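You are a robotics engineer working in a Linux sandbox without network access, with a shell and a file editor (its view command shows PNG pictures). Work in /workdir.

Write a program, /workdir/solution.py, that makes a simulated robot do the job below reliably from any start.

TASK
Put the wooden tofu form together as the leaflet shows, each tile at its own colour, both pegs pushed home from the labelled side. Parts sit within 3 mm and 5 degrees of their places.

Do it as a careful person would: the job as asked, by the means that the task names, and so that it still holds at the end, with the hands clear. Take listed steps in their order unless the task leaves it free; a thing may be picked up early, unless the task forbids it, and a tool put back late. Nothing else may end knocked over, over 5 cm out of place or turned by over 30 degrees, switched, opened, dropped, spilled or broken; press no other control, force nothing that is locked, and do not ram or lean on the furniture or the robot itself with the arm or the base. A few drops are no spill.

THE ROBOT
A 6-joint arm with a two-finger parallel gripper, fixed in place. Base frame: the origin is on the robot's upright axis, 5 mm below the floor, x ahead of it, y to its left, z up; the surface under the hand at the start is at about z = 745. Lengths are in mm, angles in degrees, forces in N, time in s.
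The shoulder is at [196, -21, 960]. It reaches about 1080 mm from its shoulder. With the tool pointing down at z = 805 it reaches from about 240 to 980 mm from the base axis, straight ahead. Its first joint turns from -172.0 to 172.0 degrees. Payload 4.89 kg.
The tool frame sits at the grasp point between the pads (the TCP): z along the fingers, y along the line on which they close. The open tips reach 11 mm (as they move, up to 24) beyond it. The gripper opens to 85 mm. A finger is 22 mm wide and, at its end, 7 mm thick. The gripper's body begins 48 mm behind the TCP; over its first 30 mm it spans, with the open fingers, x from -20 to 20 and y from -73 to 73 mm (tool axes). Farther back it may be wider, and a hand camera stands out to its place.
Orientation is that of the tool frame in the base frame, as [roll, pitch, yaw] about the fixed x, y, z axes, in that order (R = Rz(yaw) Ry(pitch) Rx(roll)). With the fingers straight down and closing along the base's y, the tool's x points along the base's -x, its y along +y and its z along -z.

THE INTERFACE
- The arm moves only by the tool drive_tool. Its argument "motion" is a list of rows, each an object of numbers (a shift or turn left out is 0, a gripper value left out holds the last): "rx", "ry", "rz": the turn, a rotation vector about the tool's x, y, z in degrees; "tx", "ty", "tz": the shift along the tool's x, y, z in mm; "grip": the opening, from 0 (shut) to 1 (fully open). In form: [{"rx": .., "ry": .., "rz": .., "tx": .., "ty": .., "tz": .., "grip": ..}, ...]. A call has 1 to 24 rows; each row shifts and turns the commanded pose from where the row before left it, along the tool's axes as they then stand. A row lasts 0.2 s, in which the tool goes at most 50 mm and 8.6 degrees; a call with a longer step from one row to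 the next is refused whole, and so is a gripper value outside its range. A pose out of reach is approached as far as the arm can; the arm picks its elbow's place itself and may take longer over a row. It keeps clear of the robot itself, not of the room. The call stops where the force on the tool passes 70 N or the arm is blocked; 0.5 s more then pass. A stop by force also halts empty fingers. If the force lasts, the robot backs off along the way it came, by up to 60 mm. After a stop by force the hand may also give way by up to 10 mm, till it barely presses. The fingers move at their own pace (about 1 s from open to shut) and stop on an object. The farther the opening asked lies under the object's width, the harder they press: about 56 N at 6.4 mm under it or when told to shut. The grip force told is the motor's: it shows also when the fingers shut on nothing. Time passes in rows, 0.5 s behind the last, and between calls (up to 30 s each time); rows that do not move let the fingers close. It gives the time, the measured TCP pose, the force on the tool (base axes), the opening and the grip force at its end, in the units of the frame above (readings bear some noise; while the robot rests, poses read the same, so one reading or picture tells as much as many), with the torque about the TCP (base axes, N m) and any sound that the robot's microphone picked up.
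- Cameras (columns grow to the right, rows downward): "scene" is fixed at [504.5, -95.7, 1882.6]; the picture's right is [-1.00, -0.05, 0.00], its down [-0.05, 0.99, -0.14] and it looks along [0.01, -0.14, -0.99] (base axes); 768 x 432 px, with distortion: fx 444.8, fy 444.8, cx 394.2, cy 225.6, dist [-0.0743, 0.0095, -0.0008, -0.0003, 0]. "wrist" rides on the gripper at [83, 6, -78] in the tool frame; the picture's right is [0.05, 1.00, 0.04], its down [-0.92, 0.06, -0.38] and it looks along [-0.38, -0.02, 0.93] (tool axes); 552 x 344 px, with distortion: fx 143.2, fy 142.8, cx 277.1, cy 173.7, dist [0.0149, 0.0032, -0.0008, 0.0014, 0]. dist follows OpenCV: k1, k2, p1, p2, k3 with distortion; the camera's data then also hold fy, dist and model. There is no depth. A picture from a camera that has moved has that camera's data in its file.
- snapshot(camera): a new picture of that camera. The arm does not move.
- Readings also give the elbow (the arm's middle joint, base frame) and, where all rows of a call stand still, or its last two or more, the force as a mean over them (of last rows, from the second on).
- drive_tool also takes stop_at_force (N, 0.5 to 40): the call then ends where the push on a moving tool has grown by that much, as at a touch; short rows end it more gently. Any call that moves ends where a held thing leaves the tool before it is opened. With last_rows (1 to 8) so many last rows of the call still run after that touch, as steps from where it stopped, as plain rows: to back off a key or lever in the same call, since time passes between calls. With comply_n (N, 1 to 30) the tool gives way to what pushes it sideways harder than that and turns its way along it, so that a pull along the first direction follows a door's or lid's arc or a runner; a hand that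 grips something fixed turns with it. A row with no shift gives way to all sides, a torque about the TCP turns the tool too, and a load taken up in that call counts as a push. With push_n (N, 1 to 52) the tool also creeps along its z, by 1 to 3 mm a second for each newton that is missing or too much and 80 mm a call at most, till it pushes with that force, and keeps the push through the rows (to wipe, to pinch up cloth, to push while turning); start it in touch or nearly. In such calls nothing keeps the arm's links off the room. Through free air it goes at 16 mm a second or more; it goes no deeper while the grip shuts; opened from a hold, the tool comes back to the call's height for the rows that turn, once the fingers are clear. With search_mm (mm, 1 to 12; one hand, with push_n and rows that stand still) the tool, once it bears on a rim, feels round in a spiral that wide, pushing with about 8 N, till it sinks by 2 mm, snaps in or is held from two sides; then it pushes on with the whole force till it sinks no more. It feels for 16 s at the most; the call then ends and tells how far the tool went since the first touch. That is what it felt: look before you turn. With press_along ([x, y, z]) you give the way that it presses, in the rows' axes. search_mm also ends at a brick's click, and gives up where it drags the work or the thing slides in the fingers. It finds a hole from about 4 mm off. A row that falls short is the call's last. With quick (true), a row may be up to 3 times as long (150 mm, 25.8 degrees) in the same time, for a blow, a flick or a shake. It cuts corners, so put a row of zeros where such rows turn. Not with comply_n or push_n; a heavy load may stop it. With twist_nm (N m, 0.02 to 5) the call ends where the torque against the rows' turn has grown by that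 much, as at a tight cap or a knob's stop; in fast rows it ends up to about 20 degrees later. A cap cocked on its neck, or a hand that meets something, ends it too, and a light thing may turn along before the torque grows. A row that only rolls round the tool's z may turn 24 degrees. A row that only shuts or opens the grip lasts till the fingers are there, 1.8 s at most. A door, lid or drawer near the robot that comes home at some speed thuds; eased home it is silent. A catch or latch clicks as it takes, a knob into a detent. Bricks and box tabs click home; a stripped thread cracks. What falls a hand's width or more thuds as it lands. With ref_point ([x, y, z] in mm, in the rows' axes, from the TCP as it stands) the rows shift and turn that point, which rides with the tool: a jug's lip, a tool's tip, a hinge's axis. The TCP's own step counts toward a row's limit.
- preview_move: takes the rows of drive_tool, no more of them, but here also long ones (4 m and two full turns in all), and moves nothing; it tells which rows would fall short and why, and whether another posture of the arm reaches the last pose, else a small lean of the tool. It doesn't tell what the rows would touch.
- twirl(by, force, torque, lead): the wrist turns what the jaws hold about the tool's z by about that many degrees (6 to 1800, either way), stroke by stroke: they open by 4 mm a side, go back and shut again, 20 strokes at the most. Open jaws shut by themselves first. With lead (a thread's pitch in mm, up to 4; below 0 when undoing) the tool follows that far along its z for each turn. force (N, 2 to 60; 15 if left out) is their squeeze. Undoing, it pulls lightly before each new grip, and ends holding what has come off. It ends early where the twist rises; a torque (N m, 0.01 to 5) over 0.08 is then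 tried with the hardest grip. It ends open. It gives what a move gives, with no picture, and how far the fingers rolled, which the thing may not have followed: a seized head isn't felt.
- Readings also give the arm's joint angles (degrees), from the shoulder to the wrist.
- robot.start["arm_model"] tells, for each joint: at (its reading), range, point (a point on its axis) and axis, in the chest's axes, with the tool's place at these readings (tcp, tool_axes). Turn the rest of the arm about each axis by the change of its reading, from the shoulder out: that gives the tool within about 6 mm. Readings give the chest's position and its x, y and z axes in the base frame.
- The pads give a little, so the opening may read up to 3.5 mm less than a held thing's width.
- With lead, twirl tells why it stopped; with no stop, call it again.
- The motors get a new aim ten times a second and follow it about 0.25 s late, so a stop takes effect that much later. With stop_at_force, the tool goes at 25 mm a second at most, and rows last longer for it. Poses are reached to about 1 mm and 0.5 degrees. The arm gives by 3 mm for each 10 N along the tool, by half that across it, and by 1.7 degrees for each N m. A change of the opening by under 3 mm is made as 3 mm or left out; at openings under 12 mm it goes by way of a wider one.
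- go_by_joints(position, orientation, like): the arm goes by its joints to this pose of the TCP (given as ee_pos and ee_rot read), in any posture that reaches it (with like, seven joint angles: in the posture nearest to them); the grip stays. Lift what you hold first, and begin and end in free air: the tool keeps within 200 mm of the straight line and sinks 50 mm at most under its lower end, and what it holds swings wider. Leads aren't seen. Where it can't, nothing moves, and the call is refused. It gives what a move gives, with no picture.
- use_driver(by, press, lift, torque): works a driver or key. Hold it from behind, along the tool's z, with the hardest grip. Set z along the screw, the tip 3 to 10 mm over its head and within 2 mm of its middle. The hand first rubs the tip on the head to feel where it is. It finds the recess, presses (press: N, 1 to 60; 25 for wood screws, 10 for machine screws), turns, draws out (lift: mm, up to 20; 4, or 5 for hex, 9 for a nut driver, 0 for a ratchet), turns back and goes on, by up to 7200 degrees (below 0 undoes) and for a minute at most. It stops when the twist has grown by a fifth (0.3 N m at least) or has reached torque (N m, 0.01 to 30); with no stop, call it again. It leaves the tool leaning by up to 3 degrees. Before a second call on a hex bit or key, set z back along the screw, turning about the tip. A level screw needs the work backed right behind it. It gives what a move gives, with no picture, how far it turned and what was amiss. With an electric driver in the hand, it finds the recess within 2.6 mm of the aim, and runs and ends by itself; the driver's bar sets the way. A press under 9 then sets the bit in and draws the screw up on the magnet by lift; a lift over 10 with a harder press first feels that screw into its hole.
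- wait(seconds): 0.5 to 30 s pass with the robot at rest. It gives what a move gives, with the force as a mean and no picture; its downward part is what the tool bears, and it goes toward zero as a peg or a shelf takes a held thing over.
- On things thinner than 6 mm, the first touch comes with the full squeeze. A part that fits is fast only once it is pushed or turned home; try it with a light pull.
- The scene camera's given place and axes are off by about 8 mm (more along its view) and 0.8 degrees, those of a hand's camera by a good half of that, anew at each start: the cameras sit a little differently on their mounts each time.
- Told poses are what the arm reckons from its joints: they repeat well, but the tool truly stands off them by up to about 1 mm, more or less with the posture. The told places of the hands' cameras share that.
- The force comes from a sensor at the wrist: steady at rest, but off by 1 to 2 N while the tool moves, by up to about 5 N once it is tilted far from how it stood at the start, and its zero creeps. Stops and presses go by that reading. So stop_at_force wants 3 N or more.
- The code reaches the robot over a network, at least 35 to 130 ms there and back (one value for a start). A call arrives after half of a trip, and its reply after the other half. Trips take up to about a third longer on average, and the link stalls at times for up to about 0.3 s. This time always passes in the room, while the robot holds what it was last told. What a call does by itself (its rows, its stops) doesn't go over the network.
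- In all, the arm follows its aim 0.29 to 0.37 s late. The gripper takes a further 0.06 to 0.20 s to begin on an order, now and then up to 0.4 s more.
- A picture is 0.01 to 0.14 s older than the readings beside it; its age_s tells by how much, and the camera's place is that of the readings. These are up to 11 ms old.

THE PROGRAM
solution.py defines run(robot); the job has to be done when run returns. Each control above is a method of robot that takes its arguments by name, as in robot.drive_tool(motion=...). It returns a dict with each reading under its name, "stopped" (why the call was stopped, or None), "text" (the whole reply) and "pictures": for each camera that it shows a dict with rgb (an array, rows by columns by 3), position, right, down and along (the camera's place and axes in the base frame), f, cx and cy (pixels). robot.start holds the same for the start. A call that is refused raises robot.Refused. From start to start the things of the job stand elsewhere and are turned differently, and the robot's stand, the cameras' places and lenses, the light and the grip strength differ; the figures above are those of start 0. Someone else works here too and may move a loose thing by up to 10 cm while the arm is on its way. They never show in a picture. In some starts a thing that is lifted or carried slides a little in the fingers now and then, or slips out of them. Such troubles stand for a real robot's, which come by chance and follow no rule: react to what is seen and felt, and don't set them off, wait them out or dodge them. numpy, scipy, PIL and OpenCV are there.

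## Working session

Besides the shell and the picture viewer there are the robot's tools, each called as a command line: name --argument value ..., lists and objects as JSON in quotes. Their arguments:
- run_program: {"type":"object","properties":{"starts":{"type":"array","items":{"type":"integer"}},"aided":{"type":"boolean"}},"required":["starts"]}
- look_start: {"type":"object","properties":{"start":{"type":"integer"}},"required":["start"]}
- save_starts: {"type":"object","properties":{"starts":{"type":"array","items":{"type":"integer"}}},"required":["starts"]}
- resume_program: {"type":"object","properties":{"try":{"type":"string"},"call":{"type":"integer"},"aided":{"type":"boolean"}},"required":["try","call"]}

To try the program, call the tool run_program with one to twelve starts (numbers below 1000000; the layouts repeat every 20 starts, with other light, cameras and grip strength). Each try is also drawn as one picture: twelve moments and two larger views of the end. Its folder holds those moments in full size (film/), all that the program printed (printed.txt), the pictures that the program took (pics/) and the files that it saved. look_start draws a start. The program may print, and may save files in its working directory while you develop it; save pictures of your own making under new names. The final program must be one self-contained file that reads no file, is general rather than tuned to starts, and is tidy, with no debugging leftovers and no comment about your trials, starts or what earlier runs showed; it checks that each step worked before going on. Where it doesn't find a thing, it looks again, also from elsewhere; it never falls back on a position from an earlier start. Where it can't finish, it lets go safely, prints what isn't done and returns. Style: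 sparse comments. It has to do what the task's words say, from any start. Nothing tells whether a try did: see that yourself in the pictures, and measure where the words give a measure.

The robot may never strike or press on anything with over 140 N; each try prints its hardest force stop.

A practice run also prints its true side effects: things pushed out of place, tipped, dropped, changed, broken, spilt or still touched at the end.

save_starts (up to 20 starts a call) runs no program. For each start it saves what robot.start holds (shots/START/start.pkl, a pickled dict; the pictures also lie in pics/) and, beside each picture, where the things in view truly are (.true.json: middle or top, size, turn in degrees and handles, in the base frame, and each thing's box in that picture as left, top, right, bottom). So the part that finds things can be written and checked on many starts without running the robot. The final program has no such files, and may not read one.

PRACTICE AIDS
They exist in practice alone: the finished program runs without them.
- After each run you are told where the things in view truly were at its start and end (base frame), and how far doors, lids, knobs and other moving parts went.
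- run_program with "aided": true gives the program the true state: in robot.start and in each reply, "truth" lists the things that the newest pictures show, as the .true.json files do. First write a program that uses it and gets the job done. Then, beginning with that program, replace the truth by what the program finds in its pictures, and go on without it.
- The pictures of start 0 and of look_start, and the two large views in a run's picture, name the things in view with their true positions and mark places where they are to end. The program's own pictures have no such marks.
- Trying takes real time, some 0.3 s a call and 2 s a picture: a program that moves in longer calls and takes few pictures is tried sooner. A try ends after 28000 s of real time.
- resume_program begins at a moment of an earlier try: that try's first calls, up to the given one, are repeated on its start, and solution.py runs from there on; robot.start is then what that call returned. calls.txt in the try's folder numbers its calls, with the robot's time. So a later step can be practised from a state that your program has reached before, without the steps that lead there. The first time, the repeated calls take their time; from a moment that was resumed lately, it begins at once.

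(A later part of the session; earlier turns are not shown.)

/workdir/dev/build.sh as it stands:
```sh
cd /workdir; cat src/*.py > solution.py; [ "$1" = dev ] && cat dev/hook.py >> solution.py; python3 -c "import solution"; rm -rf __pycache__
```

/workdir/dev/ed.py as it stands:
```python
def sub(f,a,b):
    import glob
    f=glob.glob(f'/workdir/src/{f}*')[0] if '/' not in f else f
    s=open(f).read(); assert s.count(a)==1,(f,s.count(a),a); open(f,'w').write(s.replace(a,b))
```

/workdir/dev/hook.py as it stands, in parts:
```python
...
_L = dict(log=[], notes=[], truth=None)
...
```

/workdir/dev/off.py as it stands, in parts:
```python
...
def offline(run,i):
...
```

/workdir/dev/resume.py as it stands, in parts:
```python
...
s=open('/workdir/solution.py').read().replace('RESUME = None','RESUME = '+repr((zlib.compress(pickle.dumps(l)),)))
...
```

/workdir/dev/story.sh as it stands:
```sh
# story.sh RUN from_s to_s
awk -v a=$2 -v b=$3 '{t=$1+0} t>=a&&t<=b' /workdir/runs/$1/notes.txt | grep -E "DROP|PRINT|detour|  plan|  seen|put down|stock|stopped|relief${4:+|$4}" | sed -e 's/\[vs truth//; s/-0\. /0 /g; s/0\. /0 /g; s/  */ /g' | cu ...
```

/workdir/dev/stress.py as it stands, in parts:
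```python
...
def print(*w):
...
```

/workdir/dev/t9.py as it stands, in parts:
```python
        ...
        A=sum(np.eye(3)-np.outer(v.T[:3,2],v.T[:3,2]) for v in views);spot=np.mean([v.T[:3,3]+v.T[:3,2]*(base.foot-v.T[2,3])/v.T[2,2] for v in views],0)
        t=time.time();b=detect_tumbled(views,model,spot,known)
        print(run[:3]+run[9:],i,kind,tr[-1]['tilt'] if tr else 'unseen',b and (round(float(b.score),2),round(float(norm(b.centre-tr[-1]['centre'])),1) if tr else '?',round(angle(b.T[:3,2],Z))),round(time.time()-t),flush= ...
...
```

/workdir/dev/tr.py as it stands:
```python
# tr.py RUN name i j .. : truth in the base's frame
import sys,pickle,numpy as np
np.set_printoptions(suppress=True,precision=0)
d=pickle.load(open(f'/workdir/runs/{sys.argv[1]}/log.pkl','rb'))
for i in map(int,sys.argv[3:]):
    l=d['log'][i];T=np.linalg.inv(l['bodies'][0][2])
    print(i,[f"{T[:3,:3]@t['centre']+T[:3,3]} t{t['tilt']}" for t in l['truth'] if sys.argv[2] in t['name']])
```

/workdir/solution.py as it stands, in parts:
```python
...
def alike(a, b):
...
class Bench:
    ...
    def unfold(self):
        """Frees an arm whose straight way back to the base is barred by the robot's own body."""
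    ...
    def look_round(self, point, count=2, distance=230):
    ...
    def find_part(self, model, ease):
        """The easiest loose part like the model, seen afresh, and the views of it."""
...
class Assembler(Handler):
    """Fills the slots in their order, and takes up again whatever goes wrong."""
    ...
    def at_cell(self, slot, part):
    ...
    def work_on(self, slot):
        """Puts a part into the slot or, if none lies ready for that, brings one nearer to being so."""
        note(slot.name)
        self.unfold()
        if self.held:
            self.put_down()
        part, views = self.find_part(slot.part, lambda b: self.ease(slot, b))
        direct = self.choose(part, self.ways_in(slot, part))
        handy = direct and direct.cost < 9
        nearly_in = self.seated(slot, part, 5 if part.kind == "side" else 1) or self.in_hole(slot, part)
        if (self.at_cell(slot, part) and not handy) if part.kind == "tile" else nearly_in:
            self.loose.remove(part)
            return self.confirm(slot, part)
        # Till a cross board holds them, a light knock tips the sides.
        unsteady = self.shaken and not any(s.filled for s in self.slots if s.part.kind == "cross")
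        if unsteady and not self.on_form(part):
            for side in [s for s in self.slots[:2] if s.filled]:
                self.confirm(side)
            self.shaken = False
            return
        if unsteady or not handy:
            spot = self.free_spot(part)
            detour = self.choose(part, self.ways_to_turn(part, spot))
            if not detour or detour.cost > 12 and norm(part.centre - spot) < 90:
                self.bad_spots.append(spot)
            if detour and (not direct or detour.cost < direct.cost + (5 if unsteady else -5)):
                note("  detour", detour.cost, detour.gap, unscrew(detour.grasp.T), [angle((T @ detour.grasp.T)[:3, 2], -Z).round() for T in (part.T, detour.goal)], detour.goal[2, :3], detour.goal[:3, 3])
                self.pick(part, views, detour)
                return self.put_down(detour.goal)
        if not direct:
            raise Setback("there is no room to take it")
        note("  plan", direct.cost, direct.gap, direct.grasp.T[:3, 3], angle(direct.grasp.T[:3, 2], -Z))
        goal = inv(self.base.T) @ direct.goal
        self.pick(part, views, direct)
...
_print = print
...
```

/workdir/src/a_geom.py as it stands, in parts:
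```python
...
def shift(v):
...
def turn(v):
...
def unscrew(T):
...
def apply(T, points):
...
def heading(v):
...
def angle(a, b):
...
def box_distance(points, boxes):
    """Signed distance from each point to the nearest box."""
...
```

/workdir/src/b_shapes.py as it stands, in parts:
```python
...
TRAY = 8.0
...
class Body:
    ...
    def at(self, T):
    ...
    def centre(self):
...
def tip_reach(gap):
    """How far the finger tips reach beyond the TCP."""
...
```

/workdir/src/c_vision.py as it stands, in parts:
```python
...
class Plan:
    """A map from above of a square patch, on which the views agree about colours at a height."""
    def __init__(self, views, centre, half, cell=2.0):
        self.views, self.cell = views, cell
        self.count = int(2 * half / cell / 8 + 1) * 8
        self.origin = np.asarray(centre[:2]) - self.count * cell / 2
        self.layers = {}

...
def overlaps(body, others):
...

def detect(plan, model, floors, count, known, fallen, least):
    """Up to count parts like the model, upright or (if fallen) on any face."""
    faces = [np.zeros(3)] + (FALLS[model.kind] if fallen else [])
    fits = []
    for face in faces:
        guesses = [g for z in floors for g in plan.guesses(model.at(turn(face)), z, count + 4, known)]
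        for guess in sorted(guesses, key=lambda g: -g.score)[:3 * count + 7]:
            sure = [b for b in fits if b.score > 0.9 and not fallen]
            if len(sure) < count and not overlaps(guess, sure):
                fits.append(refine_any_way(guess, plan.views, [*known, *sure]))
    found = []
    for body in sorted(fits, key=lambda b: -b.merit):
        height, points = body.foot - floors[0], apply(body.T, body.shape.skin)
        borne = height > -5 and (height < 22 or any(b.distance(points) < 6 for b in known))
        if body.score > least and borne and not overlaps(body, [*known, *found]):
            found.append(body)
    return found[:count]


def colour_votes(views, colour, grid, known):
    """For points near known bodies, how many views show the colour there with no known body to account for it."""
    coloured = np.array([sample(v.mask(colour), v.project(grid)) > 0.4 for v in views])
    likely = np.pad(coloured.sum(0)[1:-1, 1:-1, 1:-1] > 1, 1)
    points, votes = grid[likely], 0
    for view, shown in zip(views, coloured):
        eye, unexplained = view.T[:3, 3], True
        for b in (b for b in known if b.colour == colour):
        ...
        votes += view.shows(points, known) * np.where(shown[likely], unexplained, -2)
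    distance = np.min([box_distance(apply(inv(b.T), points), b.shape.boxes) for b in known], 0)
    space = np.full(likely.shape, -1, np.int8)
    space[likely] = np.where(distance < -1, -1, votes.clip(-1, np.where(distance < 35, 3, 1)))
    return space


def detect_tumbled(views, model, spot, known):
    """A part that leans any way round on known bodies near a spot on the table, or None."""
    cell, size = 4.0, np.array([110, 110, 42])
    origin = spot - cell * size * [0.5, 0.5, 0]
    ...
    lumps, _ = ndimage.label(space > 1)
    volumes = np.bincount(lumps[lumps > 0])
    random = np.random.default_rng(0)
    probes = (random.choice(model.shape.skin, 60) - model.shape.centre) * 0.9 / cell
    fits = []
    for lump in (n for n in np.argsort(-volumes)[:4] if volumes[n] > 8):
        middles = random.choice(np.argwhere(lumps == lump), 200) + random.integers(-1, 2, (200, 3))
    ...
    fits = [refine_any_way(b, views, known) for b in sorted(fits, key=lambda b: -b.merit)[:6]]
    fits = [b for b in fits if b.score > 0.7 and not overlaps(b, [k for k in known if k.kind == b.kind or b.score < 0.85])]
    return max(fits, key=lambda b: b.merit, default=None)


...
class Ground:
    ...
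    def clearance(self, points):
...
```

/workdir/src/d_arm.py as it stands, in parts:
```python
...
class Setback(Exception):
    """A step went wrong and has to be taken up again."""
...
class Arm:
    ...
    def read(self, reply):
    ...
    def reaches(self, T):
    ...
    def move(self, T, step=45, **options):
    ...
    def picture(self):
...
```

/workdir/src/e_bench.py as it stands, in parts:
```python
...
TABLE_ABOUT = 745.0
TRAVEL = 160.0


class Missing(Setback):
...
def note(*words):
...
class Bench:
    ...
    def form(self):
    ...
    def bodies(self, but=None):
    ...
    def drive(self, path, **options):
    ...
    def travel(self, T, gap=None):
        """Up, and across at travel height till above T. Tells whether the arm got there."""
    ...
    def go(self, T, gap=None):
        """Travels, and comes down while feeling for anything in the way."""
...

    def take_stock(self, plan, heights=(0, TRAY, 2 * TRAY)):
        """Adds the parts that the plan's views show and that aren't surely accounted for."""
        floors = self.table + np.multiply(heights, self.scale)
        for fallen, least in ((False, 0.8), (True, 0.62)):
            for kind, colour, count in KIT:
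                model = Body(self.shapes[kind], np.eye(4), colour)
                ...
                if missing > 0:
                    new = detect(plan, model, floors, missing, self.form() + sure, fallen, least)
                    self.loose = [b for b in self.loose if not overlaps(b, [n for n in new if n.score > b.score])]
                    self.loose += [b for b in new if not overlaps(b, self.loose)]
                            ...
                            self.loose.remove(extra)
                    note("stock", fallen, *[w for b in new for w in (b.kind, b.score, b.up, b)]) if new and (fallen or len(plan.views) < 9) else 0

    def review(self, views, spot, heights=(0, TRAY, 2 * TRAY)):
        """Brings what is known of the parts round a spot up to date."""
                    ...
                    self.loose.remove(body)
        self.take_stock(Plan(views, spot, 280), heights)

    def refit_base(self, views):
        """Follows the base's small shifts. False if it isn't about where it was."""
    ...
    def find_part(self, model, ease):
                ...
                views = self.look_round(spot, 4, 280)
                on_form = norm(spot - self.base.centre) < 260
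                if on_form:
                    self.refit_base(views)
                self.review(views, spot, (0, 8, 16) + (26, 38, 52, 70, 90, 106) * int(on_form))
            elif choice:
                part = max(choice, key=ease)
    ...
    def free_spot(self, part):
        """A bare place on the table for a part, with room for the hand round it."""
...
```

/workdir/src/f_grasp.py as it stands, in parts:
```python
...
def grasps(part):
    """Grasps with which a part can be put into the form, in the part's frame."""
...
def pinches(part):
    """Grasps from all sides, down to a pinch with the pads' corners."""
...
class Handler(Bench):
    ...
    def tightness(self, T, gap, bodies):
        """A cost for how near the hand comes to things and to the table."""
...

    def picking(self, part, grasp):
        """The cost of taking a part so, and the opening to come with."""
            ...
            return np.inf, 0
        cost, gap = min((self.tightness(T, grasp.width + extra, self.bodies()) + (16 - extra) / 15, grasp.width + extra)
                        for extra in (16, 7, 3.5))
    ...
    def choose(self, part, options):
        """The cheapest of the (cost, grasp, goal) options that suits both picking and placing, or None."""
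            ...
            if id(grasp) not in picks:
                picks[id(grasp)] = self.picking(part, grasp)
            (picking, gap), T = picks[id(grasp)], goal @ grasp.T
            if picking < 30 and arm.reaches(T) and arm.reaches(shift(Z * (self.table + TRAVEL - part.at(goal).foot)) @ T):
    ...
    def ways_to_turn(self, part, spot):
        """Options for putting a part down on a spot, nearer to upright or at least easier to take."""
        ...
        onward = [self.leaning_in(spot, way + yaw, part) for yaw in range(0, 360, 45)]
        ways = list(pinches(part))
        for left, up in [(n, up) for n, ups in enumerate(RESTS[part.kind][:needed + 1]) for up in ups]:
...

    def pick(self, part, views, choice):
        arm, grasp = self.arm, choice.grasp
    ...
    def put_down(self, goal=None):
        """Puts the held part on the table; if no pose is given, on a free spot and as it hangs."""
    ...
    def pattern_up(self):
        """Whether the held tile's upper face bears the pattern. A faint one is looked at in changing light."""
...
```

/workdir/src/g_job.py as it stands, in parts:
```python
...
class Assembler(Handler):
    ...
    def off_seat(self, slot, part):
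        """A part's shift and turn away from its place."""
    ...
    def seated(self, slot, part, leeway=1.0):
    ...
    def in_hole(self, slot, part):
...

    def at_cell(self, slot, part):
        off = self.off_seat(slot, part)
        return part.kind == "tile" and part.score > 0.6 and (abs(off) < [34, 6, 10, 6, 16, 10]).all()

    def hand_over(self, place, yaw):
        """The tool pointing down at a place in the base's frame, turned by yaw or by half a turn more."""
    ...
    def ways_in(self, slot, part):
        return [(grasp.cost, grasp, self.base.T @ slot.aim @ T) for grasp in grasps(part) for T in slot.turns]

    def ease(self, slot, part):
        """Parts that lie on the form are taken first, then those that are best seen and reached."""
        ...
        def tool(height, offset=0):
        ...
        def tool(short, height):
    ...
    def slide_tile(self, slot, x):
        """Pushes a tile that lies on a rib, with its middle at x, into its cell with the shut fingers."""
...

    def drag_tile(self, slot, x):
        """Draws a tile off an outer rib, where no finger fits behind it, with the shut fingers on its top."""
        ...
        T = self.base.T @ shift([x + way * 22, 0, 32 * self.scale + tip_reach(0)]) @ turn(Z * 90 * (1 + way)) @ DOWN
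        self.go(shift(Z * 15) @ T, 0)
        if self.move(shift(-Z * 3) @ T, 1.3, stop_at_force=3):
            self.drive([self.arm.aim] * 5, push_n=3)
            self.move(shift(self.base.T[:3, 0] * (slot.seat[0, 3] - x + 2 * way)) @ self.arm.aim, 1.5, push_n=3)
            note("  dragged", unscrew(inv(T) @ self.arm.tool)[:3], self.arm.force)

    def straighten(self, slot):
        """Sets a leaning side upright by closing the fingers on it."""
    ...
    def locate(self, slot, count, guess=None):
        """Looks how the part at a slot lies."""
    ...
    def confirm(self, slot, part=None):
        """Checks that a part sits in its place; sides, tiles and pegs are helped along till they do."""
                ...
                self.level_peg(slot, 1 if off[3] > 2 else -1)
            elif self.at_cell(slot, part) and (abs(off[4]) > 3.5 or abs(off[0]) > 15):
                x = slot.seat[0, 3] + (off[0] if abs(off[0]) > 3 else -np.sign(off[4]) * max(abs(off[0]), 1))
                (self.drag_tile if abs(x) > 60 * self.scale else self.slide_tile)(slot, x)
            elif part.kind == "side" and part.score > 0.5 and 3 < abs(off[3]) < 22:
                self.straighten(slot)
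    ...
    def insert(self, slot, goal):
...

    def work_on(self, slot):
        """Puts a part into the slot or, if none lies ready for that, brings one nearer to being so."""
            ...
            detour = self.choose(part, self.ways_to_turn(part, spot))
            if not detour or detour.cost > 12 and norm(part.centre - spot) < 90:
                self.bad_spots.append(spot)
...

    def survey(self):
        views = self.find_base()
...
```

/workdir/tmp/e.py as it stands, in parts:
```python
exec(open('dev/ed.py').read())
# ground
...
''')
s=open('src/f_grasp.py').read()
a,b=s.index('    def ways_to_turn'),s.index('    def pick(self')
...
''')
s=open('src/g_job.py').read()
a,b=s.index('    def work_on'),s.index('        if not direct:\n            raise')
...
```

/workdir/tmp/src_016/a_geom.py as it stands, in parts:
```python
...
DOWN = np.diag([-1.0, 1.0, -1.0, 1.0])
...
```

```bash
cd /workdir && python3 - <<'E'
exec(open('dev/ed.py').read())
sub('c','''    """For points near known bodies, how many views show the colour there with no known body to account for it."""''','''    """How many views show a colour at each point with no known body to account for it; one at most in mid-air."""''')
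sub('c','''    distance = np.min([box_distance(apply(inv(b.T), points), b.shape.boxes) for b in known], 0)
''','''    height = points[:, 2] - grid[0, 0, 0, 2]
    distance = np.min([height] + [box_distance(apply(inv(b.T), points), b.shape.boxes) for b in known], 0)
''')
sub('c','''def detect_tumbled(views, model, spot, known):
    """A part that leans any way round on known bodies near a spot on the table, or None."""''','''def detect_tumbled(views, model, spot, known):
    """Up to one part like the model that leans any way round, near a spot on the table."""''')
sub('c','''    volumes = np.bincount(lumps[lumps > 0])
''','''    misfit = abs(np.log(np.bincount(lumps.ravel()) * cell ** 3 / model.shape.size.prod()))
''')
sub('c',"for lump in (n for n in np.argsort(-volumes)[:4] if volumes[n] > 8):","for lump in (n for n in np.argsort(misfit)[:4] if n and misfit[n] < 3.5):")
sub('c','''    fits = [b for b in fits if b.score > 0.7 and not overlaps(b, [k for k in known if k.kind == b.kind or b.score < 0.85])]
    return max(fits, key=lambda b: b.merit, default=None)''','''    fits = [b for b in fits if b.score > 0.75 and not overlaps(b, [k for k in known if k.kind != "side" or b.score < 0.85])]
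    return sorted(fits, key=lambda b: b.merit)[-1:]''')
sub('c','''        self.views, self.cell = views, cell
        self.count''','''        self.views, self.cell, self.centre = views, cell, centre
        self.count''')
sub('c','''def detect(plan, model, floors, count, known, fallen, least):''','''def detect(plan, model, floors, count, known, fallen):''')
sub('c',"if body.score > least and borne","if body.score > (0.62 if fallen else 0.8) and borne")
sub('e','''    def take_stock(self, plan, heights=(0, TRAY, 2 * TRAY)):
        """Adds the parts that the plan's views show and that aren't surely accounted for."""
        floors = self.table + np.multiply(heights, self.scale)
        for fallen, least in ((False, 0.8), (True, 0.62)):
''','''    def take_stock(self, plan, thorough=False):
        """Adds the parts that the plan's views show and that aren't surely accounted for."""
        on_form = thorough and norm(plan.centre - self.base.centre) < 260
        floors = self.table + np.multiply((0, TRAY, 2 * TRAY) + (FORM_LEVELS if on_form else ()), self.scale)
        for lie in ("upright", "fallen", "tumbled")[:3 if thorough else 2]:
''')
sub('e','''                    new = detect(plan, model, floors, missing, self.form() + sure, fallen, least)
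''','''                    if lie == "tumbled":
                        new = detect_tumbled(plan.views, model, np.r_[plan.centre[:2], self.table], self.form() + sure)
                    else:
                        new = detect(plan, model, floors, missing, self.form() + sure, lie == "fallen")
''')
sub('e','''note("stock", fallen, *[w for b in new for w in (b.kind, b.score, b.up, b)]) if new and (fallen or len(plan.views) < 9) else 0''','''note("stock", lie, *[w for b in new for w in (b.kind, b.score, b.up, b)]) if new and (lie != "upright" or len(plan.views) < 9) else 0''')
sub('e',"def review(self, views, spot, heights=(0, TRAY, 2 * TRAY)):","def review(self, views, spot, thorough=False):")
sub('e',"self.take_stock(Plan(views, spot, 280), heights)","self.take_stock(Plan(views, spot, 280), thorough)")
sub('e','''                on_form = norm(spot - self.base.centre) < 260
                if on_form:
                    self.refit_base(views)
                self.review(views, spot, (0, 8, 16) + (26, 38, 52, 70, 90, 106) * int(on_form))
''','''                if norm(spot - self.base.centre) < 260:
                    self.refit_base(views)
                self.review(views, spot, thorough=True)
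''')
sub('e','TRAVEL = 160.0\n','TRAVEL = 160.0\nFORM_LEVELS = (26, 38, 52, 70, 90, 106)\n')
sub('/workdir/dev/t9.py','b=detect_tumbled(views,model,spot,known)','b=(detect_tumbled(views,model,spot,known) or [None])[0]')
E
(python3 dev/t9.py 017_start{0,9} > tmp/x1.txt 2>&1 & python3 dev/t9.py 019_start{0,4,9,16} > tmp/x2.txt 2>&1; wait); cat tmp/x1.txt tmp/x2.txt | paste - - -
```

```text
0170 40 tile 0 (0.97, 1.3, 0) 5	0170 248 tile 0 (0.99, 1.6, 0) 4	0170 458 tile 0 (0.98, 1.4, 0) 4
0170 662 cross 0 (0.88, 1.2, 0) 6	0170 680 cross 58 (0.96, 1.0, 58) 7	0179 40 tile 0 (1.0, 0.7, 0) 2
0179 56 tile 0 (0.97, 1.2, 0) 5	0179 73 tile 0 (0.94, 1.4, 0) 4	0179 107 cross 43 (0.87, 1.0, 44) 9
0190 48 tile 170 (0.97, 1.4, 9) 3	0190 88 tile 115 (0.98, 0.7, 66) 3	0194 40 tile 90 (1.0, 0.7, 90) 2
0194 70 tile 0 (1.0, 1.1, 0) 5	0194 97 tile 0 (0.97, 1.2, 0) 4	0194 188 peg 0 (0.92, 0.9, 0) 12
0199 56 tile 0 (0.91, 1.4, 0) 5	0199 77 cross 90 (0.97, 1.2, 90) 6	0199 126 block 113 (0.99, 1.0, 113) 3
0199 181 peg 90 (1.0, 1.0, 91) 14	01916 56 tile 0 (0.96, 0.5, 0) 3	01916 88 cross 0 (0.87, 0.5, 0) 11
01916 120 block 90 (0.99, 0.7, 90) 5	01916 152 peg 90 (1.0, 0.7, 90) 11	
```

```bash
cd /workdir; for r in runs/01[5-9]*; do [ -f $r/notes.txt ] && awk -v r=${r#runs/} '/DROP/{d=$1+0} /PRINT.*slipped/{ if (($1+0)-d>10 || !d) {f=1; printf "\n%s %s %s %s: ",r,$1,$4,$5} } f&&/  seen/{printf "seen t%s h%s; ",$8,$9} f&&/  plan|detour|inspect|slid|dragged/{printf "%s",$3; f=0}' $r/notes.txt; done | cut -c1-140
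```

```text
015_start12 236s green tile:: seen t0.00 h8.45; plan
015_start12 450s yellow tile:: seen t1.] h0.00; plan
015_start12 1470s locking peg:: seen t9.03 h-4.22; seen t40.67 h0.71; seen t-0.] h0.00; seen t15.50 h7.14; seen t-0.] h0.00; seen t2.48 h18.
015_start13 416s yellow tile:: seen t12.61 h-0.84; plan
016_start13 1104s locking peg:: seen t0.00 h7.70; plan
016_start17 888s press block:: seen t0.00 h7.92; plan
016_start3 114s mould side:: seen t0.01 h8.63; plan
016_start3 414s green tile:: seen t9.17 h-0.14; detour
017_start1 312s mould side:: seen t0.00 h0.17; detour
017_start1 858s red tile:: seen t1.] h5.32; plan
017_start1 1038s yellow tile:: seen t0.00 h0.16; plan
017_start1 1155s yellow tile:: seen t33.45 h-0.97; plan
017_start1 1203s yellow tile:: seen t7.36 h19.07; plan
017_start11 691s mould side:: seen t0.01 h0.29; detour
017_start6 176s mould side:: seen t0.01 h8.10; plan
017_start6 538s yellow tile:: seen t0.00 h-0.50; plan
017_start6 1630s cross board:: seen t0.00 h0.10; detour
017_start8 246s green tile:: seen t3.54 h-0.88; plan
017_start8 1155s yellow tile:: seen t-0.] h0.00; detour
019_start1 622s cross board:: seen t0.00 h7.31; plan
019_start1 943s press block:: seen t0.00 h-0.26; plan
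019_start11 688s yellow tile:: seen t0.00 h0.06; inspect
019_start6 593s yellow tile:: seen t0.00 h-0.12; inspect
019_start8 215s mould side:: seen t0.00 h24.72; detour
```

```bash
cd /workdir && python3 - <<'E'
exec(open('dev/ed.py').read())
sub('f','''    def picking(self, part, grasp):''','''    def picking(self, part, grasp, others):''')
sub('f','''self.tightness(T, grasp.width + extra, self.bodies()) + (16''','''self.tightness(T, grasp.width + extra, [part, *others]) + (16''')
sub('f','''self.picking(part, grasp)
''','''self.picking(part, grasp, self.bodies(part))
''')
sub('f','''    def pick(self, part, views, choice):''','''    def drag(self, T, step):
        """Presses the shut fingers on what lies at their tips in the pose T, and draws it along."""
        self.go(shift(Z * 15) @ T, 0)
        if self.move(shift(-Z * 10) @ T, 1.3, stop_at_force=3):
            self.drive([self.arm.aim] * 5, push_n=3)
            self.move(shift(step) @ self.arm.aim, 1.5, push_n=3)
            note("  dragged", unscrew(inv(T) @ self.arm.tool)[:3], self.arm.force)

    def make_room(self, part):
        """Draws a flat part that is hemmed in a little way into the open. Tells whether there was a way."""
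        others, way = self.bodies(part), heading(part.T[:3, 0])
        ways = [g for g in pinches(part) if g.cost < 0.5 and angle((part.T @ g.T)[:3, 2], -Z) < part.tilt + 5]
        thickness = abs(part.up) @ part.shape.size
        if thickness > 20 or part.tilt > 20 or not ways:
            return False
        top = shift(part.centre + Z * (thickness / 2 + tip_reach(0)))
        options = [(min(self.picking(part, g, others)[0] for g in ways) - 3, None, None)]
        for yaw, distance in itertools.product(range(0, 360, 45), (18, 36)):
            step = turn(Z * (way + yaw))[:3, 0] * distance
            swept = np.concatenate([apply(part.T, part.shape.skin) + Z * 2 + step * share for share in (0.3, 0.6, 1)])
            if min([self.ground.clearance(swept)] + [b.distance(swept) for b in others]) > -1.5:
                cost = distance / 20 + min(self.picking(part.at(shift(step) @ part.T), g, others)[0] for g in ways)
                for T in (top @ turn(Z * (way + a)) @ DOWN for a in range(0, 360, 90)):
                    if self.arm.reaches(T) and self.arm.reaches(shift(step) @ T):
                        options.append((cost + sum(self.tightness(S, 0, others) for S in (T, shift(step) @ T)), T, step))
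        _, T, step = min(options, key=lambda o: o[0])
        note("  room", options[0][0], _, step)
        if T is not None:
            self.drag(T, step)
            part.T = shift(step) @ part.T
            self.lost = part.centre
        return T is not None

    def pick(self, part, views, choice):''')
sub('g','''        self.go(shift(Z * 15) @ T, 0)
        if self.move(shift(-Z * 3) @ T, 1.3, stop_at_force=3):
            self.drive([self.arm.aim] * 5, push_n=3)
            self.move(shift(self.base.T[:3, 0] * (slot.seat[0, 3] - x + 2 * way)) @ self.arm.aim, 1.5, push_n=3)
            note("  dragged", unscrew(inv(T) @ self.arm.tool)[:3], self.arm.force)
''','''        self.drag(T, self.base.T[:3, 0] * (slot.seat[0, 3] - x + 2 * way))
''')
sub('g','''            if not detour or detour.cost > 12 and''','''            if all(c.cost > 15 for c in (direct, detour) if c) and self.make_room(part):
                return
            if not detour or detour.cost > 12 and''')
E
cat > tmp/b.py <<'E'
exec(open('/workdir/dev/off.py').read())
j=offline('019_start16',62);p=[b for b in j.loose if b.colour=='yellow'][0];s=j.slots[4]
d=j.choose(p,j.ways_in(s,p));print('direct',d and d.cost)
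d=j.choose(p,j.ways_to_turn(p,j.free_spot(p)));print('detour',d and (d.cost,unscrew(d.grasp.T)))
j=offline('019_start8',41);p=[b for b in j.loose if b.kind=='side'][0]
j.drag=lambda T,s:print('drag',unscrew(inv(j.base.T)@T),s@j.base.T[:3,:3])
note=print;t=time.time();j.make_room(p);print(time.time()-t)
d=j.choose(p,j.ways_to_turn(p,j.free_spot(p)));print('detour',d and (d.cost,unscrew(d.grasp.T),d.goal[2]))
E
python3 tmp/b.py
```

```text
direct 11.510807520130744
detour (np.float64(17.611295199834565), array([  0.  ,  -5.  ,  21.98, 127.28, 127.28,  -0.  ]))
  room 11.31185160622331 1.8 [-15.48  32.5    0.  ]
drag [   6.43   -0.64   57.84 -126.83  127.72   -0.07] [ -0.25 -36.     0.02]
0.7574319839477539
detour (np.float64(12.94094823920573), array([ -0.  ,  20.17,  41.31,  95.85,  95.85, -47.27]), array([  0.  ,   0.  ,   1.  , 741.56]))
```

```bash
cd /workdir && python3 - <<'E'
exec(open('dev/ed.py').read())
sub('g','''        handy = direct and direct.cost < 9
''','''        cost = direct.cost if direct else 35
''')
sub('g',"(self.at_cell(slot, part) and not handy)","(self.at_cell(slot, part) and cost > 13)")
sub('g',"if unsteady or not handy:","if unsteady or cost > 9:")
sub('g',"if detour and (not direct or detour.cost < direct.cost + (5 if unsteady else -5)):","if detour and detour.cost < cost + (5 if unsteady else -5):")
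E
cat > tmp/ex.py <<'E'

def _extra(self): self.shaken = True; self.lost = self.base.centre
_work = Assembler.work_on
_t0 = []
def _w(self, slot):
    _t0.append(self.arm.reply['clock'])
    if _t0[-1] - _t0[0] > 900 or sum(s.filled for s in self.slots) >= STOP: raise RuntimeError('time cap')
    return _work(self, slot)
Assembler.work_on = _w
def print(*w):
    note('PRINT', *w)
    if 'Error' in w[0]: _print(w[0][-200:])
E
python3 dev/resume.py 019_start8 41 tmp/ex.py; echo "STOP = 2" >> solution.py
```

```text
019_start8 143 236.6 s snapshot
```

resume_program --try "019_start8" --call 143 --aided true

```text
start 8: the program ran to its end; ended at 1164 s after 608 calls; force stops 0; side effects: the hand isn't clear of mould base; picture: runs/020_start8/film.png
truly, at the start (base frame, mm): mould base middle [505.0, -424.0, 801.0], turned -154.0 degrees; mould side middle [780.0, -274.0, 771.0], turned 30.0 degrees; mould side middle [757.0, -233.0, 771.0], turned 30.0 degrees; green pattern tile middle [10.0, -612.0, 746.0], turned 64.0 degrees; press block middle [383.0, -288.0, 767.0], turned -76.0 degrees; yellow pattern tile middle [230.0, -485.0, 761.0], turned 16.0 degrees; press block middle [181.0, -601.0, 775.0], turned 150.0 degrees; red pattern tile middle [102.0, -460.0, 746.0], turned -164.0 degrees; press block middle [112.0, -643.0, 775.0], turned 42.0 degrees; cross board middle [287.0, -615.0, 768.0], turned 39.0 degrees; cross board middle [274.0, -595.0, 768.0], turned 36.0 degrees; cross board middle [192.0, -706.0, 768.0], turned 36.0 degrees; cross board middle [168.0, -672.0, 768.0], turned 36.0 degrees; press bar middle [736.0, -205.0, 755.0], turned 30.0 degrees; locking peg middle [642.0, -93.0, 749.0], turned -14.0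 degrees; locking peg middle [652.0, -163.0, 756.0], turned -31.0 degrees
truly, at the end (base frame, mm): mould base middle [505.0, -424.0, 801.0], turned -154.0 degrees; mould side middle [517.0, -450.0, 782.0], turned 26.0 degrees; mould side middle [496.0, -418.0, 769.0], turned 26.0 degrees; green pattern tile middle [10.0, -612.0, 746.0], turned 64.0 degrees; press block middle [383.0, -288.0, 767.0], turned -76.0 degrees; yellow pattern tile middle [230.0, -485.0, 761.0], turned 16.0 degrees; press block middle [181.0, -601.0, 775.0], turned 150.0 degrees; red pattern tile middle [102.0, -460.0, 746.0], turned -164.0 degrees; press block middle [112.0, -643.0, 775.0], turned 42.0 degrees; cross board middle [287.0, -615.0, 768.0], turned 39.0 degrees; cross board middle [274.0, -595.0, 768.0], turned 36.0 degrees; cross board middle [192.0, -706.0, 768.0], turned 36.0 degrees; cross board middle [168.0, -672.0, 768.0], turned 36.0 degrees; press bar middle [736.0, -205.0, 755.0], turned 30.0 degrees; locking peg middle [642.0, -93.0, 749.0], turned -14.0 degrees; locking peg middle [652.0, -163.0, 756.0], turned -31.0 degrees
s.filled for s in self.slots) >= STOP: raise RuntimeError('time cap')
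                                                                            ^^^^^^^^^^^^^^^^^^^^^^^^^^^^^^
RuntimeError: time cap

filled 1 real 911 cpu 234
```

```bash
cd /workdir && W=130 sh dev/story.sh 020_start8 0 400 "room|dragged" | head -16; python3 dev/tr.py 020_start8 side 4 10 16 22 60; SC=1 python3 dev/ld.py 020_start8 12 13
```

```text
251s p5 seen 0.87 [ 0 1. -0.] 0.00 24.84 [1.02 0.59 0.49] y0.4 t0/90]
251s p5 room 11.74 1.80 [-15.45 32.52 0 ]
289s p5 dragged [34.74 0.31 0.65] [-0.1 -0.7 3.3]
304s p9 stock fallen side 0.80 [0 1. 0.] [0.57 0.38 0.4 ] y-0.5 t0/90]
313s p11 seen 0.77 [0 1. 0.] 0.00 24.89 [0.52 0.14 0.54] y-0.5 t0/90]
313s p11 room 12.22 1.80 [-15.51 32.49 0 ]
349s p11 dragged [35.79 -0.34 2.21] [ 0 0 -0.2]
364s p15 stock fallen side 0.85 [0 1. 0.] [0.23 0.41 0.31] y-0.3 t0/90]
374s p17 seen 0.77 [0 1. 0.] 0.00 25.10 [0.17 0.33 0.75] y-0.3 t0/90]
374s p17 room 11.48 1.80 [-15.61 32.44 0 ]
4 ['[ 1. 28. 42.] t0', '[ 7. -1. 29.] t90']
10 ['[ 1. 28. 42.] t0', '[ 7. -2. 29.] t90']
16 ['[ 1. 28. 42.] t0', '[ 7. -3. 29.] t90']
22 ['[ 1. 28. 42.] t0', '[ 6. -6. 29.] t90']
60 ['[ 1. 28. 42.] t0', '[ 6. -8. 29.] t90']
```

```bash
cd /workdir; cat > tmp/ex2.py <<'E'

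def _extra(self):
    arm = self.arm
    def where():
        self.travel(arm.aim, 60); arm.picture()
        return [apply(inv(self.base.T), t['centre']) for t in _L['truth'] if 'side' in t['name'] and t['tilt'] > 45][0]
    p = [b for b in self.loose if b.kind == 'side'][0]
    c = apply(inv(self.base.T), p.centre)
    for mode in ('push8', 'stiff'):
        T = self.base.T @ self.hand_over(c + Z * (5 + tip_reach(0)), 90)
        self.go(shift(Z * 15) @ T, 0)
        self.move(shift(-Z * 10) @ T, 1.3, stop_at_force=3)
        o = dict(push_n=8) if mode == 'push8' else {}
        self.drive([arm.aim] * 5, push_n=8)
        _print(mode, apply(inv(self.base.T), arm.tool[:3, 3]), arm.force @ self.base.T[:3, :3])
        for k in range(3):
            self.move(shift(-self.base.T[:3, 1] * 5) @ arm.aim, 1.5, **o)
            _print(apply(inv(self.base.T), arm.tool[:3, 3]), arm.force @ self.base.T[:3, :3])
        c = where(); _print('side', c)
    raise Setback('end')
E
python3 dev/resume.py 019_start8 41 tmp/ex2.py
```

```text
019_start8 143 236.6 s snapshot
```

resume_program --try "019_start8" --call 143 --aided true

```text
start 8: the program ran to its end; ended at 291 s after 23 calls; force stops 0; side effects: none; picture: runs/021_start8/film.png
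truly, at the start (base frame, mm): mould base middle [505.0, -424.0, 801.0], turned -154.0 degrees; mould side middle [780.0, -274.0, 771.0], turned 30.0 degrees; mould side middle [757.0, -233.0, 771.0], turned 30.0 degrees; green pattern tile middle [10.0, -612.0, 746.0], turned 64.0 degrees; press block middle [383.0, -288.0, 767.0], turned -76.0 degrees; yellow pattern tile middle [230.0, -485.0, 761.0], turned 16.0 degrees; press block middle [181.0, -601.0, 775.0], turned 150.0 degrees; red pattern tile middle [102.0, -460.0, 746.0], turned -164.0 degrees; press block middle [112.0, -643.0, 775.0], turned 42.0 degrees; cross board middle [287.0, -615.0, 768.0], turned 39.0 degrees; cross board middle [274.0, -595.0, 768.0], turned 36.0 degrees; cross board middle [192.0, -706.0, 768.0], turned 36.0 degrees; cross board middle [168.0, -672.0, 768.0], turned 36.0 degrees; press bar middle [736.0, -205.0, 755.0], turned 30.0 degrees; locking peg middle [642.0, -93.0, 749.0], turned -14.0 degrees; locking peg middle [652.0, -163.0, 756.0], turned -31.0 degrees
truly, at the end (base frame, mm): mould base middle [505.0, -424.0, 801.0], turned -154.0 degrees; mould side middle [517.0, -450.0, 782.0], turned 26.0 degrees; mould side middle [499.0, -427.0, 769.0], turned 25.0 degrees; green pattern tile middle [10.0, -612.0, 746.0], turned 64.0 degrees; press block middle [383.0, -288.0, 767.0], turned -76.0 degrees; yellow pattern tile middle [230.0, -485.0, 761.0], turned 16.0 degrees; press block middle [181.0, -601.0, 775.0], turned 150.0 degrees; red pattern tile middle [102.0, -460.0, 746.0], turned -164.0 degrees; press block middle [112.0, -643.0, 775.0], turned 42.0 degrees; cross board middle [287.0, -615.0, 768.0], turned 39.0 degrees; cross board middle [274.0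, -595.0, 768.0], turned 36.0 degrees; cross board middle [192.0, -706.0, 768.0], turned 36.0 degrees; cross board middle [168.0, -672.0, 768.0], turned 36.0 degrees; press bar middle [736.0, -205.0, 755.0], turned 30.0 degrees; locking peg middle [642.0, -93.0, 749.0], turned -14.0 degrees; locking peg middle [652.0, -163.0, 756.0], turned -31.0 degrees
push8 [ 6.54 -0.65 57.73] [ 0.96 -2.53  7.65]
[ 6.94 -3.73 57.73] [0.77 2.07 7.8 ]
[ 7.26 -8.34 57.73] [0.46 2.56 8.3 ]
[  6.84 -14.02  57.93] [1.   2.07 6.4 ]
side [ 7.27 -0.57 28.93]
stiff [ 7.12 -0.38 57.63] [ 0.47 -2.28  7.93]
[ 7.2  -3.19 57.83] [0.64 1.8  7.5 ]
[ 7.4  -8.51 57.73] [1.18 2.21 8.3 ]
[  7.63 -13.07  57.73] [0.72 2.65 8.1 ]
side [ 7.27 -0.57 28.93]
Stopped: end
Not in place: mould side, green tile, red tile, yellow tile, cross board, cross board, cross board, cross board, press block, press block, press block, press bar, locking peg, locking peg
filled 1 real 47 cpu 0
```

```bash
cd /workdir; python3 - <<'E'
exec(open('dev/ed.py').read())
s=open('src/f_grasp.py').read()
s=s[:s.index('    def drag(self')]+s[s.index('    def pick(self'):]
open('src/f_grasp.py','w').write(s)
s=open('src/g_job.py').read()
s=s[:s.index('    def drag_tile(self')]+s[s.index('    def straighten(self'):]
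a,b=s.index('    def work_on(self'),s.index('    def survey(self')
s=s[:a]+'''    def make_room(self, part):
        """Sets aside what may hem a part in: the last thing put on the form, or the nearest loose one."""
        placed = [s for s in self.slots if s.filled and s.part.kind != "tile"]
        points = apply(part.T, part.shape.skin)
        near = [b for b in self.loose if b is not part and b.distance(points) < 30]
        if near:
            other = min(near, key=lambda b: b.distance(points))
        elif self.base.distance(points) < 30 and placed and placed[-1].part.kind != "peg":
            other = self.locate(placed[-1], 2)
            self.loose.append(other)
        else:
            return
        note("  set aside", other.kind)
        self.bad_spots = []
        choice = self.choose(other, self.ways_to_turn(other, self.free_spot(other)))
        if choice:
            self.pick(other, self.look_round(other.centre), choice)
            self.put_down(choice.goal)

    def work_on(self, slot):
        """Puts a part into the slot or, if none lies ready for that, brings one nearer to being so."""
        note(slot.name)
        self.unfold()
        if self.held:
            self.put_down()
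        wanted = next((b for b in self.loose if self.on_form(b) and b.score > 0.74), slot.part)
        part, views = self.find_part(wanted, lambda b: self.ease(slot, b))
        if not (alike(part, slot.part) or self.on_form(part)):
            return
        direct = self.choose(part, self.ways_in(slot, part))
        cost = direct.cost if direct else 35
        if alike(part, slot.part) and self.nearly_in(slot, part) and (part.kind != "tile" or cost > 13):
            self.loose.remove(part)
            return self.confirm(slot, part)
        # Till a cross board holds them, a light knock tips the sides.
        unsteady = self.shaken and not any(s.filled for s in self.slots if s.part.kind == "cross")
        if unsteady and not self.on_form(part):
            for side in [s for s in self.slots[:2] if s.filled]:
                self.confirm(side)
            self.shaken = False
            return
        if unsteady or cost > 9:
            spot = self.free_spot(part)
            detour = self.choose(part, self.ways_to_turn(part, spot))
            if not detour or detour.cost > 12 and norm(part.centre - spot) < 90:
                self.bad_spots.append(spot)
            if detour and detour.cost < cost + (5 if unsteady else -5):
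                note("  detour", detour.cost, detour.gap, unscrew(detour.grasp.T), [angle((T @ detour.grasp.T)[:3, 2], -Z).round() for T in (part.T, detour.goal)], detour.goal[2, :3], detour.goal[:3, 3])
                self.pick(part, views, detour)
                return self.put_down(detour.goal)
        if not direct:
            if len(self.bad_spots) > 1:
                self.make_room(part)
            raise Setback("there is no room to take it")
        note("  plan", direct.cost, direct.gap, direct.grasp.T[:3, 3], angle(direct.grasp.T[:3, 2], -Z))
        goal = inv(self.base.T) @ direct.goal
        self.pick(part, views, direct)
        if part.kind == "tile" and not self.pattern_up():
            return self.put_down()
        self.insert(slot, goal)
        self.confirm(slot)

'''+s[b:]
open('src/g_job.py','w').write(s)
sub('g','''    def at_cell(self, slot, part):
        off = self.off_seat(slot, part)
        return part.kind == "tile" and part.score > 0.6 and (abs(off) < [34, 6, 10, 6, 16, 10]).all()
''','''    def on_rib(self, slot, part):
        """Where the middle of a tile is that rests on an inner rib beside its cell, or None."""
        off = self.off_seat(slot, part)
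        x = slot.seat[0, 3] + (off[0] if abs(off[0]) > 3 else -np.sign(off[4]) * max(abs(off[0]), 1))
        near = part.kind == "tile" and part.score > 0.6 and (abs(off) < [34, 6, 10, 6, 16, 10]).all()
        return x if near and abs(x) < 60 * self.scale and (abs(off[4]) > 3.5 or abs(off[0]) > 15) else None

    def nearly_in(self, slot, part):
        leeway = 5 if part.kind == "side" else 1
        return self.seated(slot, part, leeway) or self.in_hole(slot, part) or self.on_rib(slot, part) is not None
''')
sub('g','''            elif self.at_cell(slot, part) and (abs(off[4]) > 3.5 or abs(off[0]) > 15):
                x = slot.seat[0, 3] + (off[0] if abs(off[0]) > 3 else -np.sign(off[4]) * max(abs(off[0]), 1))
                (self.drag_tile if abs(x) > 60 * self.scale else self.slide_tile)(slot, x)
''','''            elif (x := self.on_rib(slot, part)) is not None:
                self.slide_tile(slot, x)
''')
sub('g','''        return [(grasp.cost, grasp, self.base.T @ slot.aim @ T) for grasp in grasps(part) for T in slot.turns]
''','''        ways = grasps(part) if alike(part, slot.part) else ()
        return [(grasp.cost, grasp, self.base.T @ slot.aim @ T) for grasp in ways for T in slot.turns]
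''')
sub('f',"ways = list(pinches(part))","ways = [*pinches(part), *grasps(part)]")
sub('f','''    def picking(self, part, grasp, others):''','''    def picking(self, part, grasp):''')
sub('f','''[part, *others]) + (16''','''self.bodies()) + (16''')
sub('f','''self.picking(part, grasp, self.bodies(part))''','''self.picking(part, grasp)''')
E
python3 dev/resume.py 019_start8 41 tmp/ex.py; echo "STOP = 2" >> solution.py
```

```text
019_start8 143 236.6 s snapshot
```

resume_program --try "019_start8" --call 143 --aided true

```text
start 8: the program ran to its end; ended at 652 s after 300 calls; force stops 0; side effects: none; picture: runs/022_start8/film.png
truly, at the start (base frame, mm): mould base middle [505.0, -424.0, 801.0], turned -154.0 degrees; mould side middle [780.0, -274.0, 771.0], turned 30.0 degrees; mould side middle [757.0, -233.0, 771.0], turned 30.0 degrees; green pattern tile middle [10.0, -612.0, 746.0], turned 64.0 degrees; press block middle [383.0, -288.0, 767.0], turned -76.0 degrees; yellow pattern tile middle [230.0, -485.0, 761.0], turned 16.0 degrees; press block middle [181.0, -601.0, 775.0], turned 150.0 degrees; red pattern tile middle [102.0, -460.0, 746.0], turned -164.0 degrees; press block middle [112.0, -643.0, 775.0], turned 42.0 degrees; cross board middle [287.0, -615.0, 768.0], turned 39.0 degrees; cross board middle [274.0, -595.0, 768.0], turned 36.0 degrees; cross board middle [192.0, -706.0, 768.0], turned 36.0 degrees; cross board middle [168.0, -672.0, 768.0], turned 36.0 degrees; press bar middle [736.0, -205.0, 755.0], turned 30.0 degrees; locking peg middle [642.0, -93.0, 749.0], turned -14.0 degrees; locking peg middle [652.0, -163.0, 756.0], turned -31.0 degrees
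truly, at the end (base frame, mm): mould base middle [505.0, -424.0, 801.0], turned -154.0 degrees; mould side middle [518.0, -449.0, 782.0], turned -154.0 degrees; mould side middle [493.0, -399.0, 782.0], turned 26.0 degrees; green pattern tile middle [10.0, -612.0, 746.0], turned 64.0 degrees; press block middle [383.0, -288.0, 767.0], turned -76.0 degrees; yellow pattern tile middle [230.0, -485.0, 761.0], turned 16.0 degrees; press block middle [181.0, -601.0, 775.0], turned 150.0 degrees; red pattern tile middle [102.0, -460.0, 746.0], turned -164.0 degrees; press block middle [112.0, -643.0, 775.0], turned 42.0 degrees; cross board middle [287.0, -615.0, 768.0], turned 39.0 degrees; cross board middle [274.0, -595.0, 768.0], turned 36.0 degrees; cross board middle [192.0, -706.0, 768.0], turned 36.0 degrees; cross board middle [168.0, -672.0, 768.0], turned 36.0 degrees; press bar middle [736.0, -205.0, 755.0], turned 30.0 degrees; locking peg middle [642.0, -93.0, 749.0], turned -14.0 degrees; locking peg middle [652.0, -163.0, 756.0], turned -31.0 degrees
s.filled for s in self.slots) >= STOP: raise RuntimeError('time cap')
                                                                            ^^^^^^^^^^^^^^^^^^^^^^^^^^^^^^
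RuntimeError: time cap

filled 2 real 343 cpu 51
```

```bash
cd /workdir; W=100 sh dev/story.sh 022_start8 0 900 "aside" | grep -v "seen\|plan"; sed -i "s/_print(w\[0\]\[-200:\])/_print(w[0][-300:] if 'time cap' not in w[0] else 'cap')/" tmp/ex.py; python3 dev/resume.py 019_start0 89 tmp/ex.py; echo "STOP = 6" >> solution.py
```

```text
251s p5 detour 29.67 49.42 [ 0 16.75 34.34 63.73 63.73 -72.67] [(7.0), (8.0)] [0 1. 0.] [ 474.41 -23
276s p5 PRINT mould side: the hand met something on its way down
284s p7 detour 29.67 49.42 [ 0 16.75 34.34 63.73 63.73 -72.67] [(8.0), (8.0)] [0 1. 0.] [ 474.41 -23
314s p8 PRINT mould side: the fingers met something beside it
323s p10 PRINT mould side: there is no room to take it
354s p14 set aside side
398s p18 put down 0.20 [ 0 0 1.] 0.20 [-0.3 -0.3 -0.5]
402s p18 PRINT mould side: there is no room to take it
409s p20 detour 14.82 62.86 [ 0 16.74 23.43 90 0 0 ] [(0.0), (0.0)] [0 1. 0.] [ 352.04 -683.77 745.4
448s p22 put down 0.55 [0 1. -0.] 0.20 [ 0.1 0 -0.6]
531s p33 detour 14.05 49.42 [ 0 20.17 41.31 95.85 -95.85 47.27] [(37.0), (53.0)] [0 0 1.] [ 374.05 -
576s p35 put down 5.22 [0 0 1.] 0.11 [ 1. -1.9 -1.5]
652s p42 PRINT Traceback (most recent call last): File "solution.py", line 1953, in run try: _run(_S
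019_start0 414 653.5 s snapshot
```

resume_program --try "019_start0" --call 414 --aided true

```text
start 0: the program ran to its end; ended at 1052 s after 281 calls; force stops 0; side effects: none; picture: runs/023_start0/film.png
truly, at the start (base frame, mm): mould base middle [625.0, -291.0, 813.0], turned -141.0 degrees; mould side middle [917.0, -118.0, 779.0], turned 42.0 degrees; mould side middle [890.0, -82.0, 779.0], turned 50.0 degrees; green pattern tile middle [192.0, -476.0, 762.0], turned 160.0 degrees; press block middle [596.0, -520.0, 775.0], turned 121.0 degrees; yellow pattern tile middle [367.0, -349.0, 768.0], turned -87.0 degrees; press block middle [349.0, -462.0, 783.0], turned 152.0 degrees; red pattern tile middle [282.0, -380.0, 760.0], turned -154.0 degrees; press block middle [284.0, -548.0, 783.0], turned -144.0 degrees; cross board middle [474.0, -529.0, 776.0], turned 36.0 degrees; cross board middle [446.0, -465.0, 776.0], turned 38.0 degrees; cross board middle [377.0, -599.0, 776.0], turned 42.0 degrees; cross board middle [324.0, -575.0, 776.0], turned 42.0 degrees; press bar middle [847.0, -31.0, 761.0], turned 54.0 degrees; locking peg middle [833.0, 149.0, 754.0], turned 172.0 degrees; locking peg middle [736.0, 31.0, 754.0], turned 157.0 degrees
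truly, at the end (base frame, mm): mould base middle [619.0, -297.0, 813.0], turned -143.0 degrees; mould side middle [600.0, -272.0, 792.0], turned 37.0 degrees; mould side middle [638.0, -323.0, 792.0], turned 37.0 degrees; green pattern tile middle [670.0, -259.0, 772.0], turned 37.0 degrees; press block middle [596.0, -520.0, 775.0], turned 121.0 degrees; yellow pattern tile middle [619.0, -298.0, 772.0], turned -52.0 degrees; press block middle [349.0, -463.0, 783.0], turned 152.0 degrees; red pattern tile middle [568.0, -336.0, 772.0], turned 37.0 degrees; press block middle [284.0, -548.0, 783.0], turned -144.0 degrees; cross board middle [474.0, -529.0, 776.0], turned 36.0 degrees; cross board middle [644.0, -279.0, 795.0], turned -53.0 degrees; cross board middle [377.0, -599.0, 776.0], turned 42.0 degrees; cross board middle [324.0, -575.0, 776.0], turned 42.0 degrees; press bar middle [847.0, -31.0, 761.0], turned 54.0 degrees; locking peg middle [833.0, 149.0, 754.0], turned 172.0 degrees; locking peg middle [736.0, 31.0, 754.0], turned 157.0 degrees
cap
filled 6 real 309 cpu 36
```

```bash
cd /workdir && W=110 sh dev/story.sh 023_start0 0 2900 "aside|straight" | head -30; W=110 sh dev/story.sh 022_start8 448 531
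```

```text
661s p3 stock tumbled tile 0.98 [0 -1. 0.] [ 0.47 0.36 -0.03] y-0.4 t47/115]
670s p5 seen 0.98 [0 -1. 0.] 47.44 20.34 [ 0.38 0.34 -0.1 ] y-0.5 t47/115]
670s p5 detour 7.50 66.95 [ -2.69 -21.67 19.56 -102.48 -94. -57.04] [(28.0), (53.0)] [0 0 1.] [ 585.76 -123.21
697s p6 PRINT yellow tile: the fingers met something beside it
711s p8 stock fallen tile 0.77 [0 1. -0.] [ 5.47 -1.76 -2.29] y0.2 t18/118]
711s p8 seen 0.57 [0 -1. 0.] 47.42 20.74 [-11.64 -3.62 6.3 ] y18.5 t47/118]
716s p10 seen 0.74 [ 0 1. -0.] 14.71 22.46 [ 6.01 -1.22 -1.04] y0.6 t15/118]
716s p10 detour 13.55 66.95 [ 0 13.67 -2.54 58.11 -58.11 75.73] [(0.0), (15.0)] [0 1. 0.] [ 589.08 -128.57 769
732s p11 PRINT yellow tile: it is no longer where it was
739s p13 seen 0.99 [0 1. -0.] 28.54 21.94 [1.26 0.33 1. ] y0.1 t29/118]
739s p13 detour 14.64 66.95 [ 0 11.34 -10.06 46.72 -46.72 80.93] [(9.0), (30.0)] [0 1. 0.] [ 584.32 -129.35 76
783s p15 put down 0.13 [ 0 1. -0.] 0.20 [-0.8 0.1 1.1]
793s p17 seen 0.99 [ 0 1. -0.] 0.00 0.29 [ 0.28 0.47 -0.05] y-1.2 t0/90]
812s p19 straightened 10.40
843s p25 straightened 10.40
861s p31 seen 0.99 [0 1. -0.] 0.00 0.34 [0.29 0.37 0 ] y-0.8 t0/90]
861s p31 detour 3.40 66.95 [ 0 5.47 21.64 105.7 105.7 -35.88] [(53.0), (38.0)] [0 0 1.] [ 559.97 -142.95 746.4
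907s p33 put down 3.13 [0 0 1.] 0.22 [ 1.3 -1.7 2.9]
921s p35 seen 0.97 [ 0 0 1.] 0.00 -0.50 [ 0.48 0.05 -1.01] y-0.3 t0/0]
921s p35 plan 1.23 66.95 [ 0 0 25.22] 0.00
946s p37 relief 31.31 31.31
992s p43 seen 0.97 [0 0 1.] 0.00 8.19 [ 0.83 -0.25 -0.52] y-0.1 t0/0]
992s p43 plan 0.04 26.50 [ 0 0 47.41] 0.00
1052s p48 PRINT Traceback (most recent call last): File "solution.py", line 1953, in run try: _run(_Spy(robot)
448s p22 put down 0.55 [0 1. -0.] 0.20 [ 0.1 0 -0.6]
461s p24 seen 0.99 [ 0 0 1.] 0.00 0.12 [ 0.26 -0.22 -0.49] y0.4 t0/0]
469s p26 seen 0.99 [ 0 0 1.] 0.00 0.34 [0 -0.22 -0.27] y0.4 t0/0]
469s p26 plan 0.21 25.37 [ 0 0 52.41] 0.00
531s p33 seen 0.96 [0 1. 0.] 0.00 0.47 [ 0.64 -0.03 0.12] y-0.4 t0/90]
531s p33 detour 14.05 49.42 [ 0 20.17 41.31 95.85 -95.85 47.27] [(37.0), (53.0)] [0 0 1.] [ 374.05 -691.98 739
```

```bash
cd /workdir; sh dev/build.sh dev; rm -rf tmp/src_024; cp -r src tmp/src_024; df -h /workdir | tail -1
```

```text
/dev/vda        252G  4.9G   77G   6% /
```

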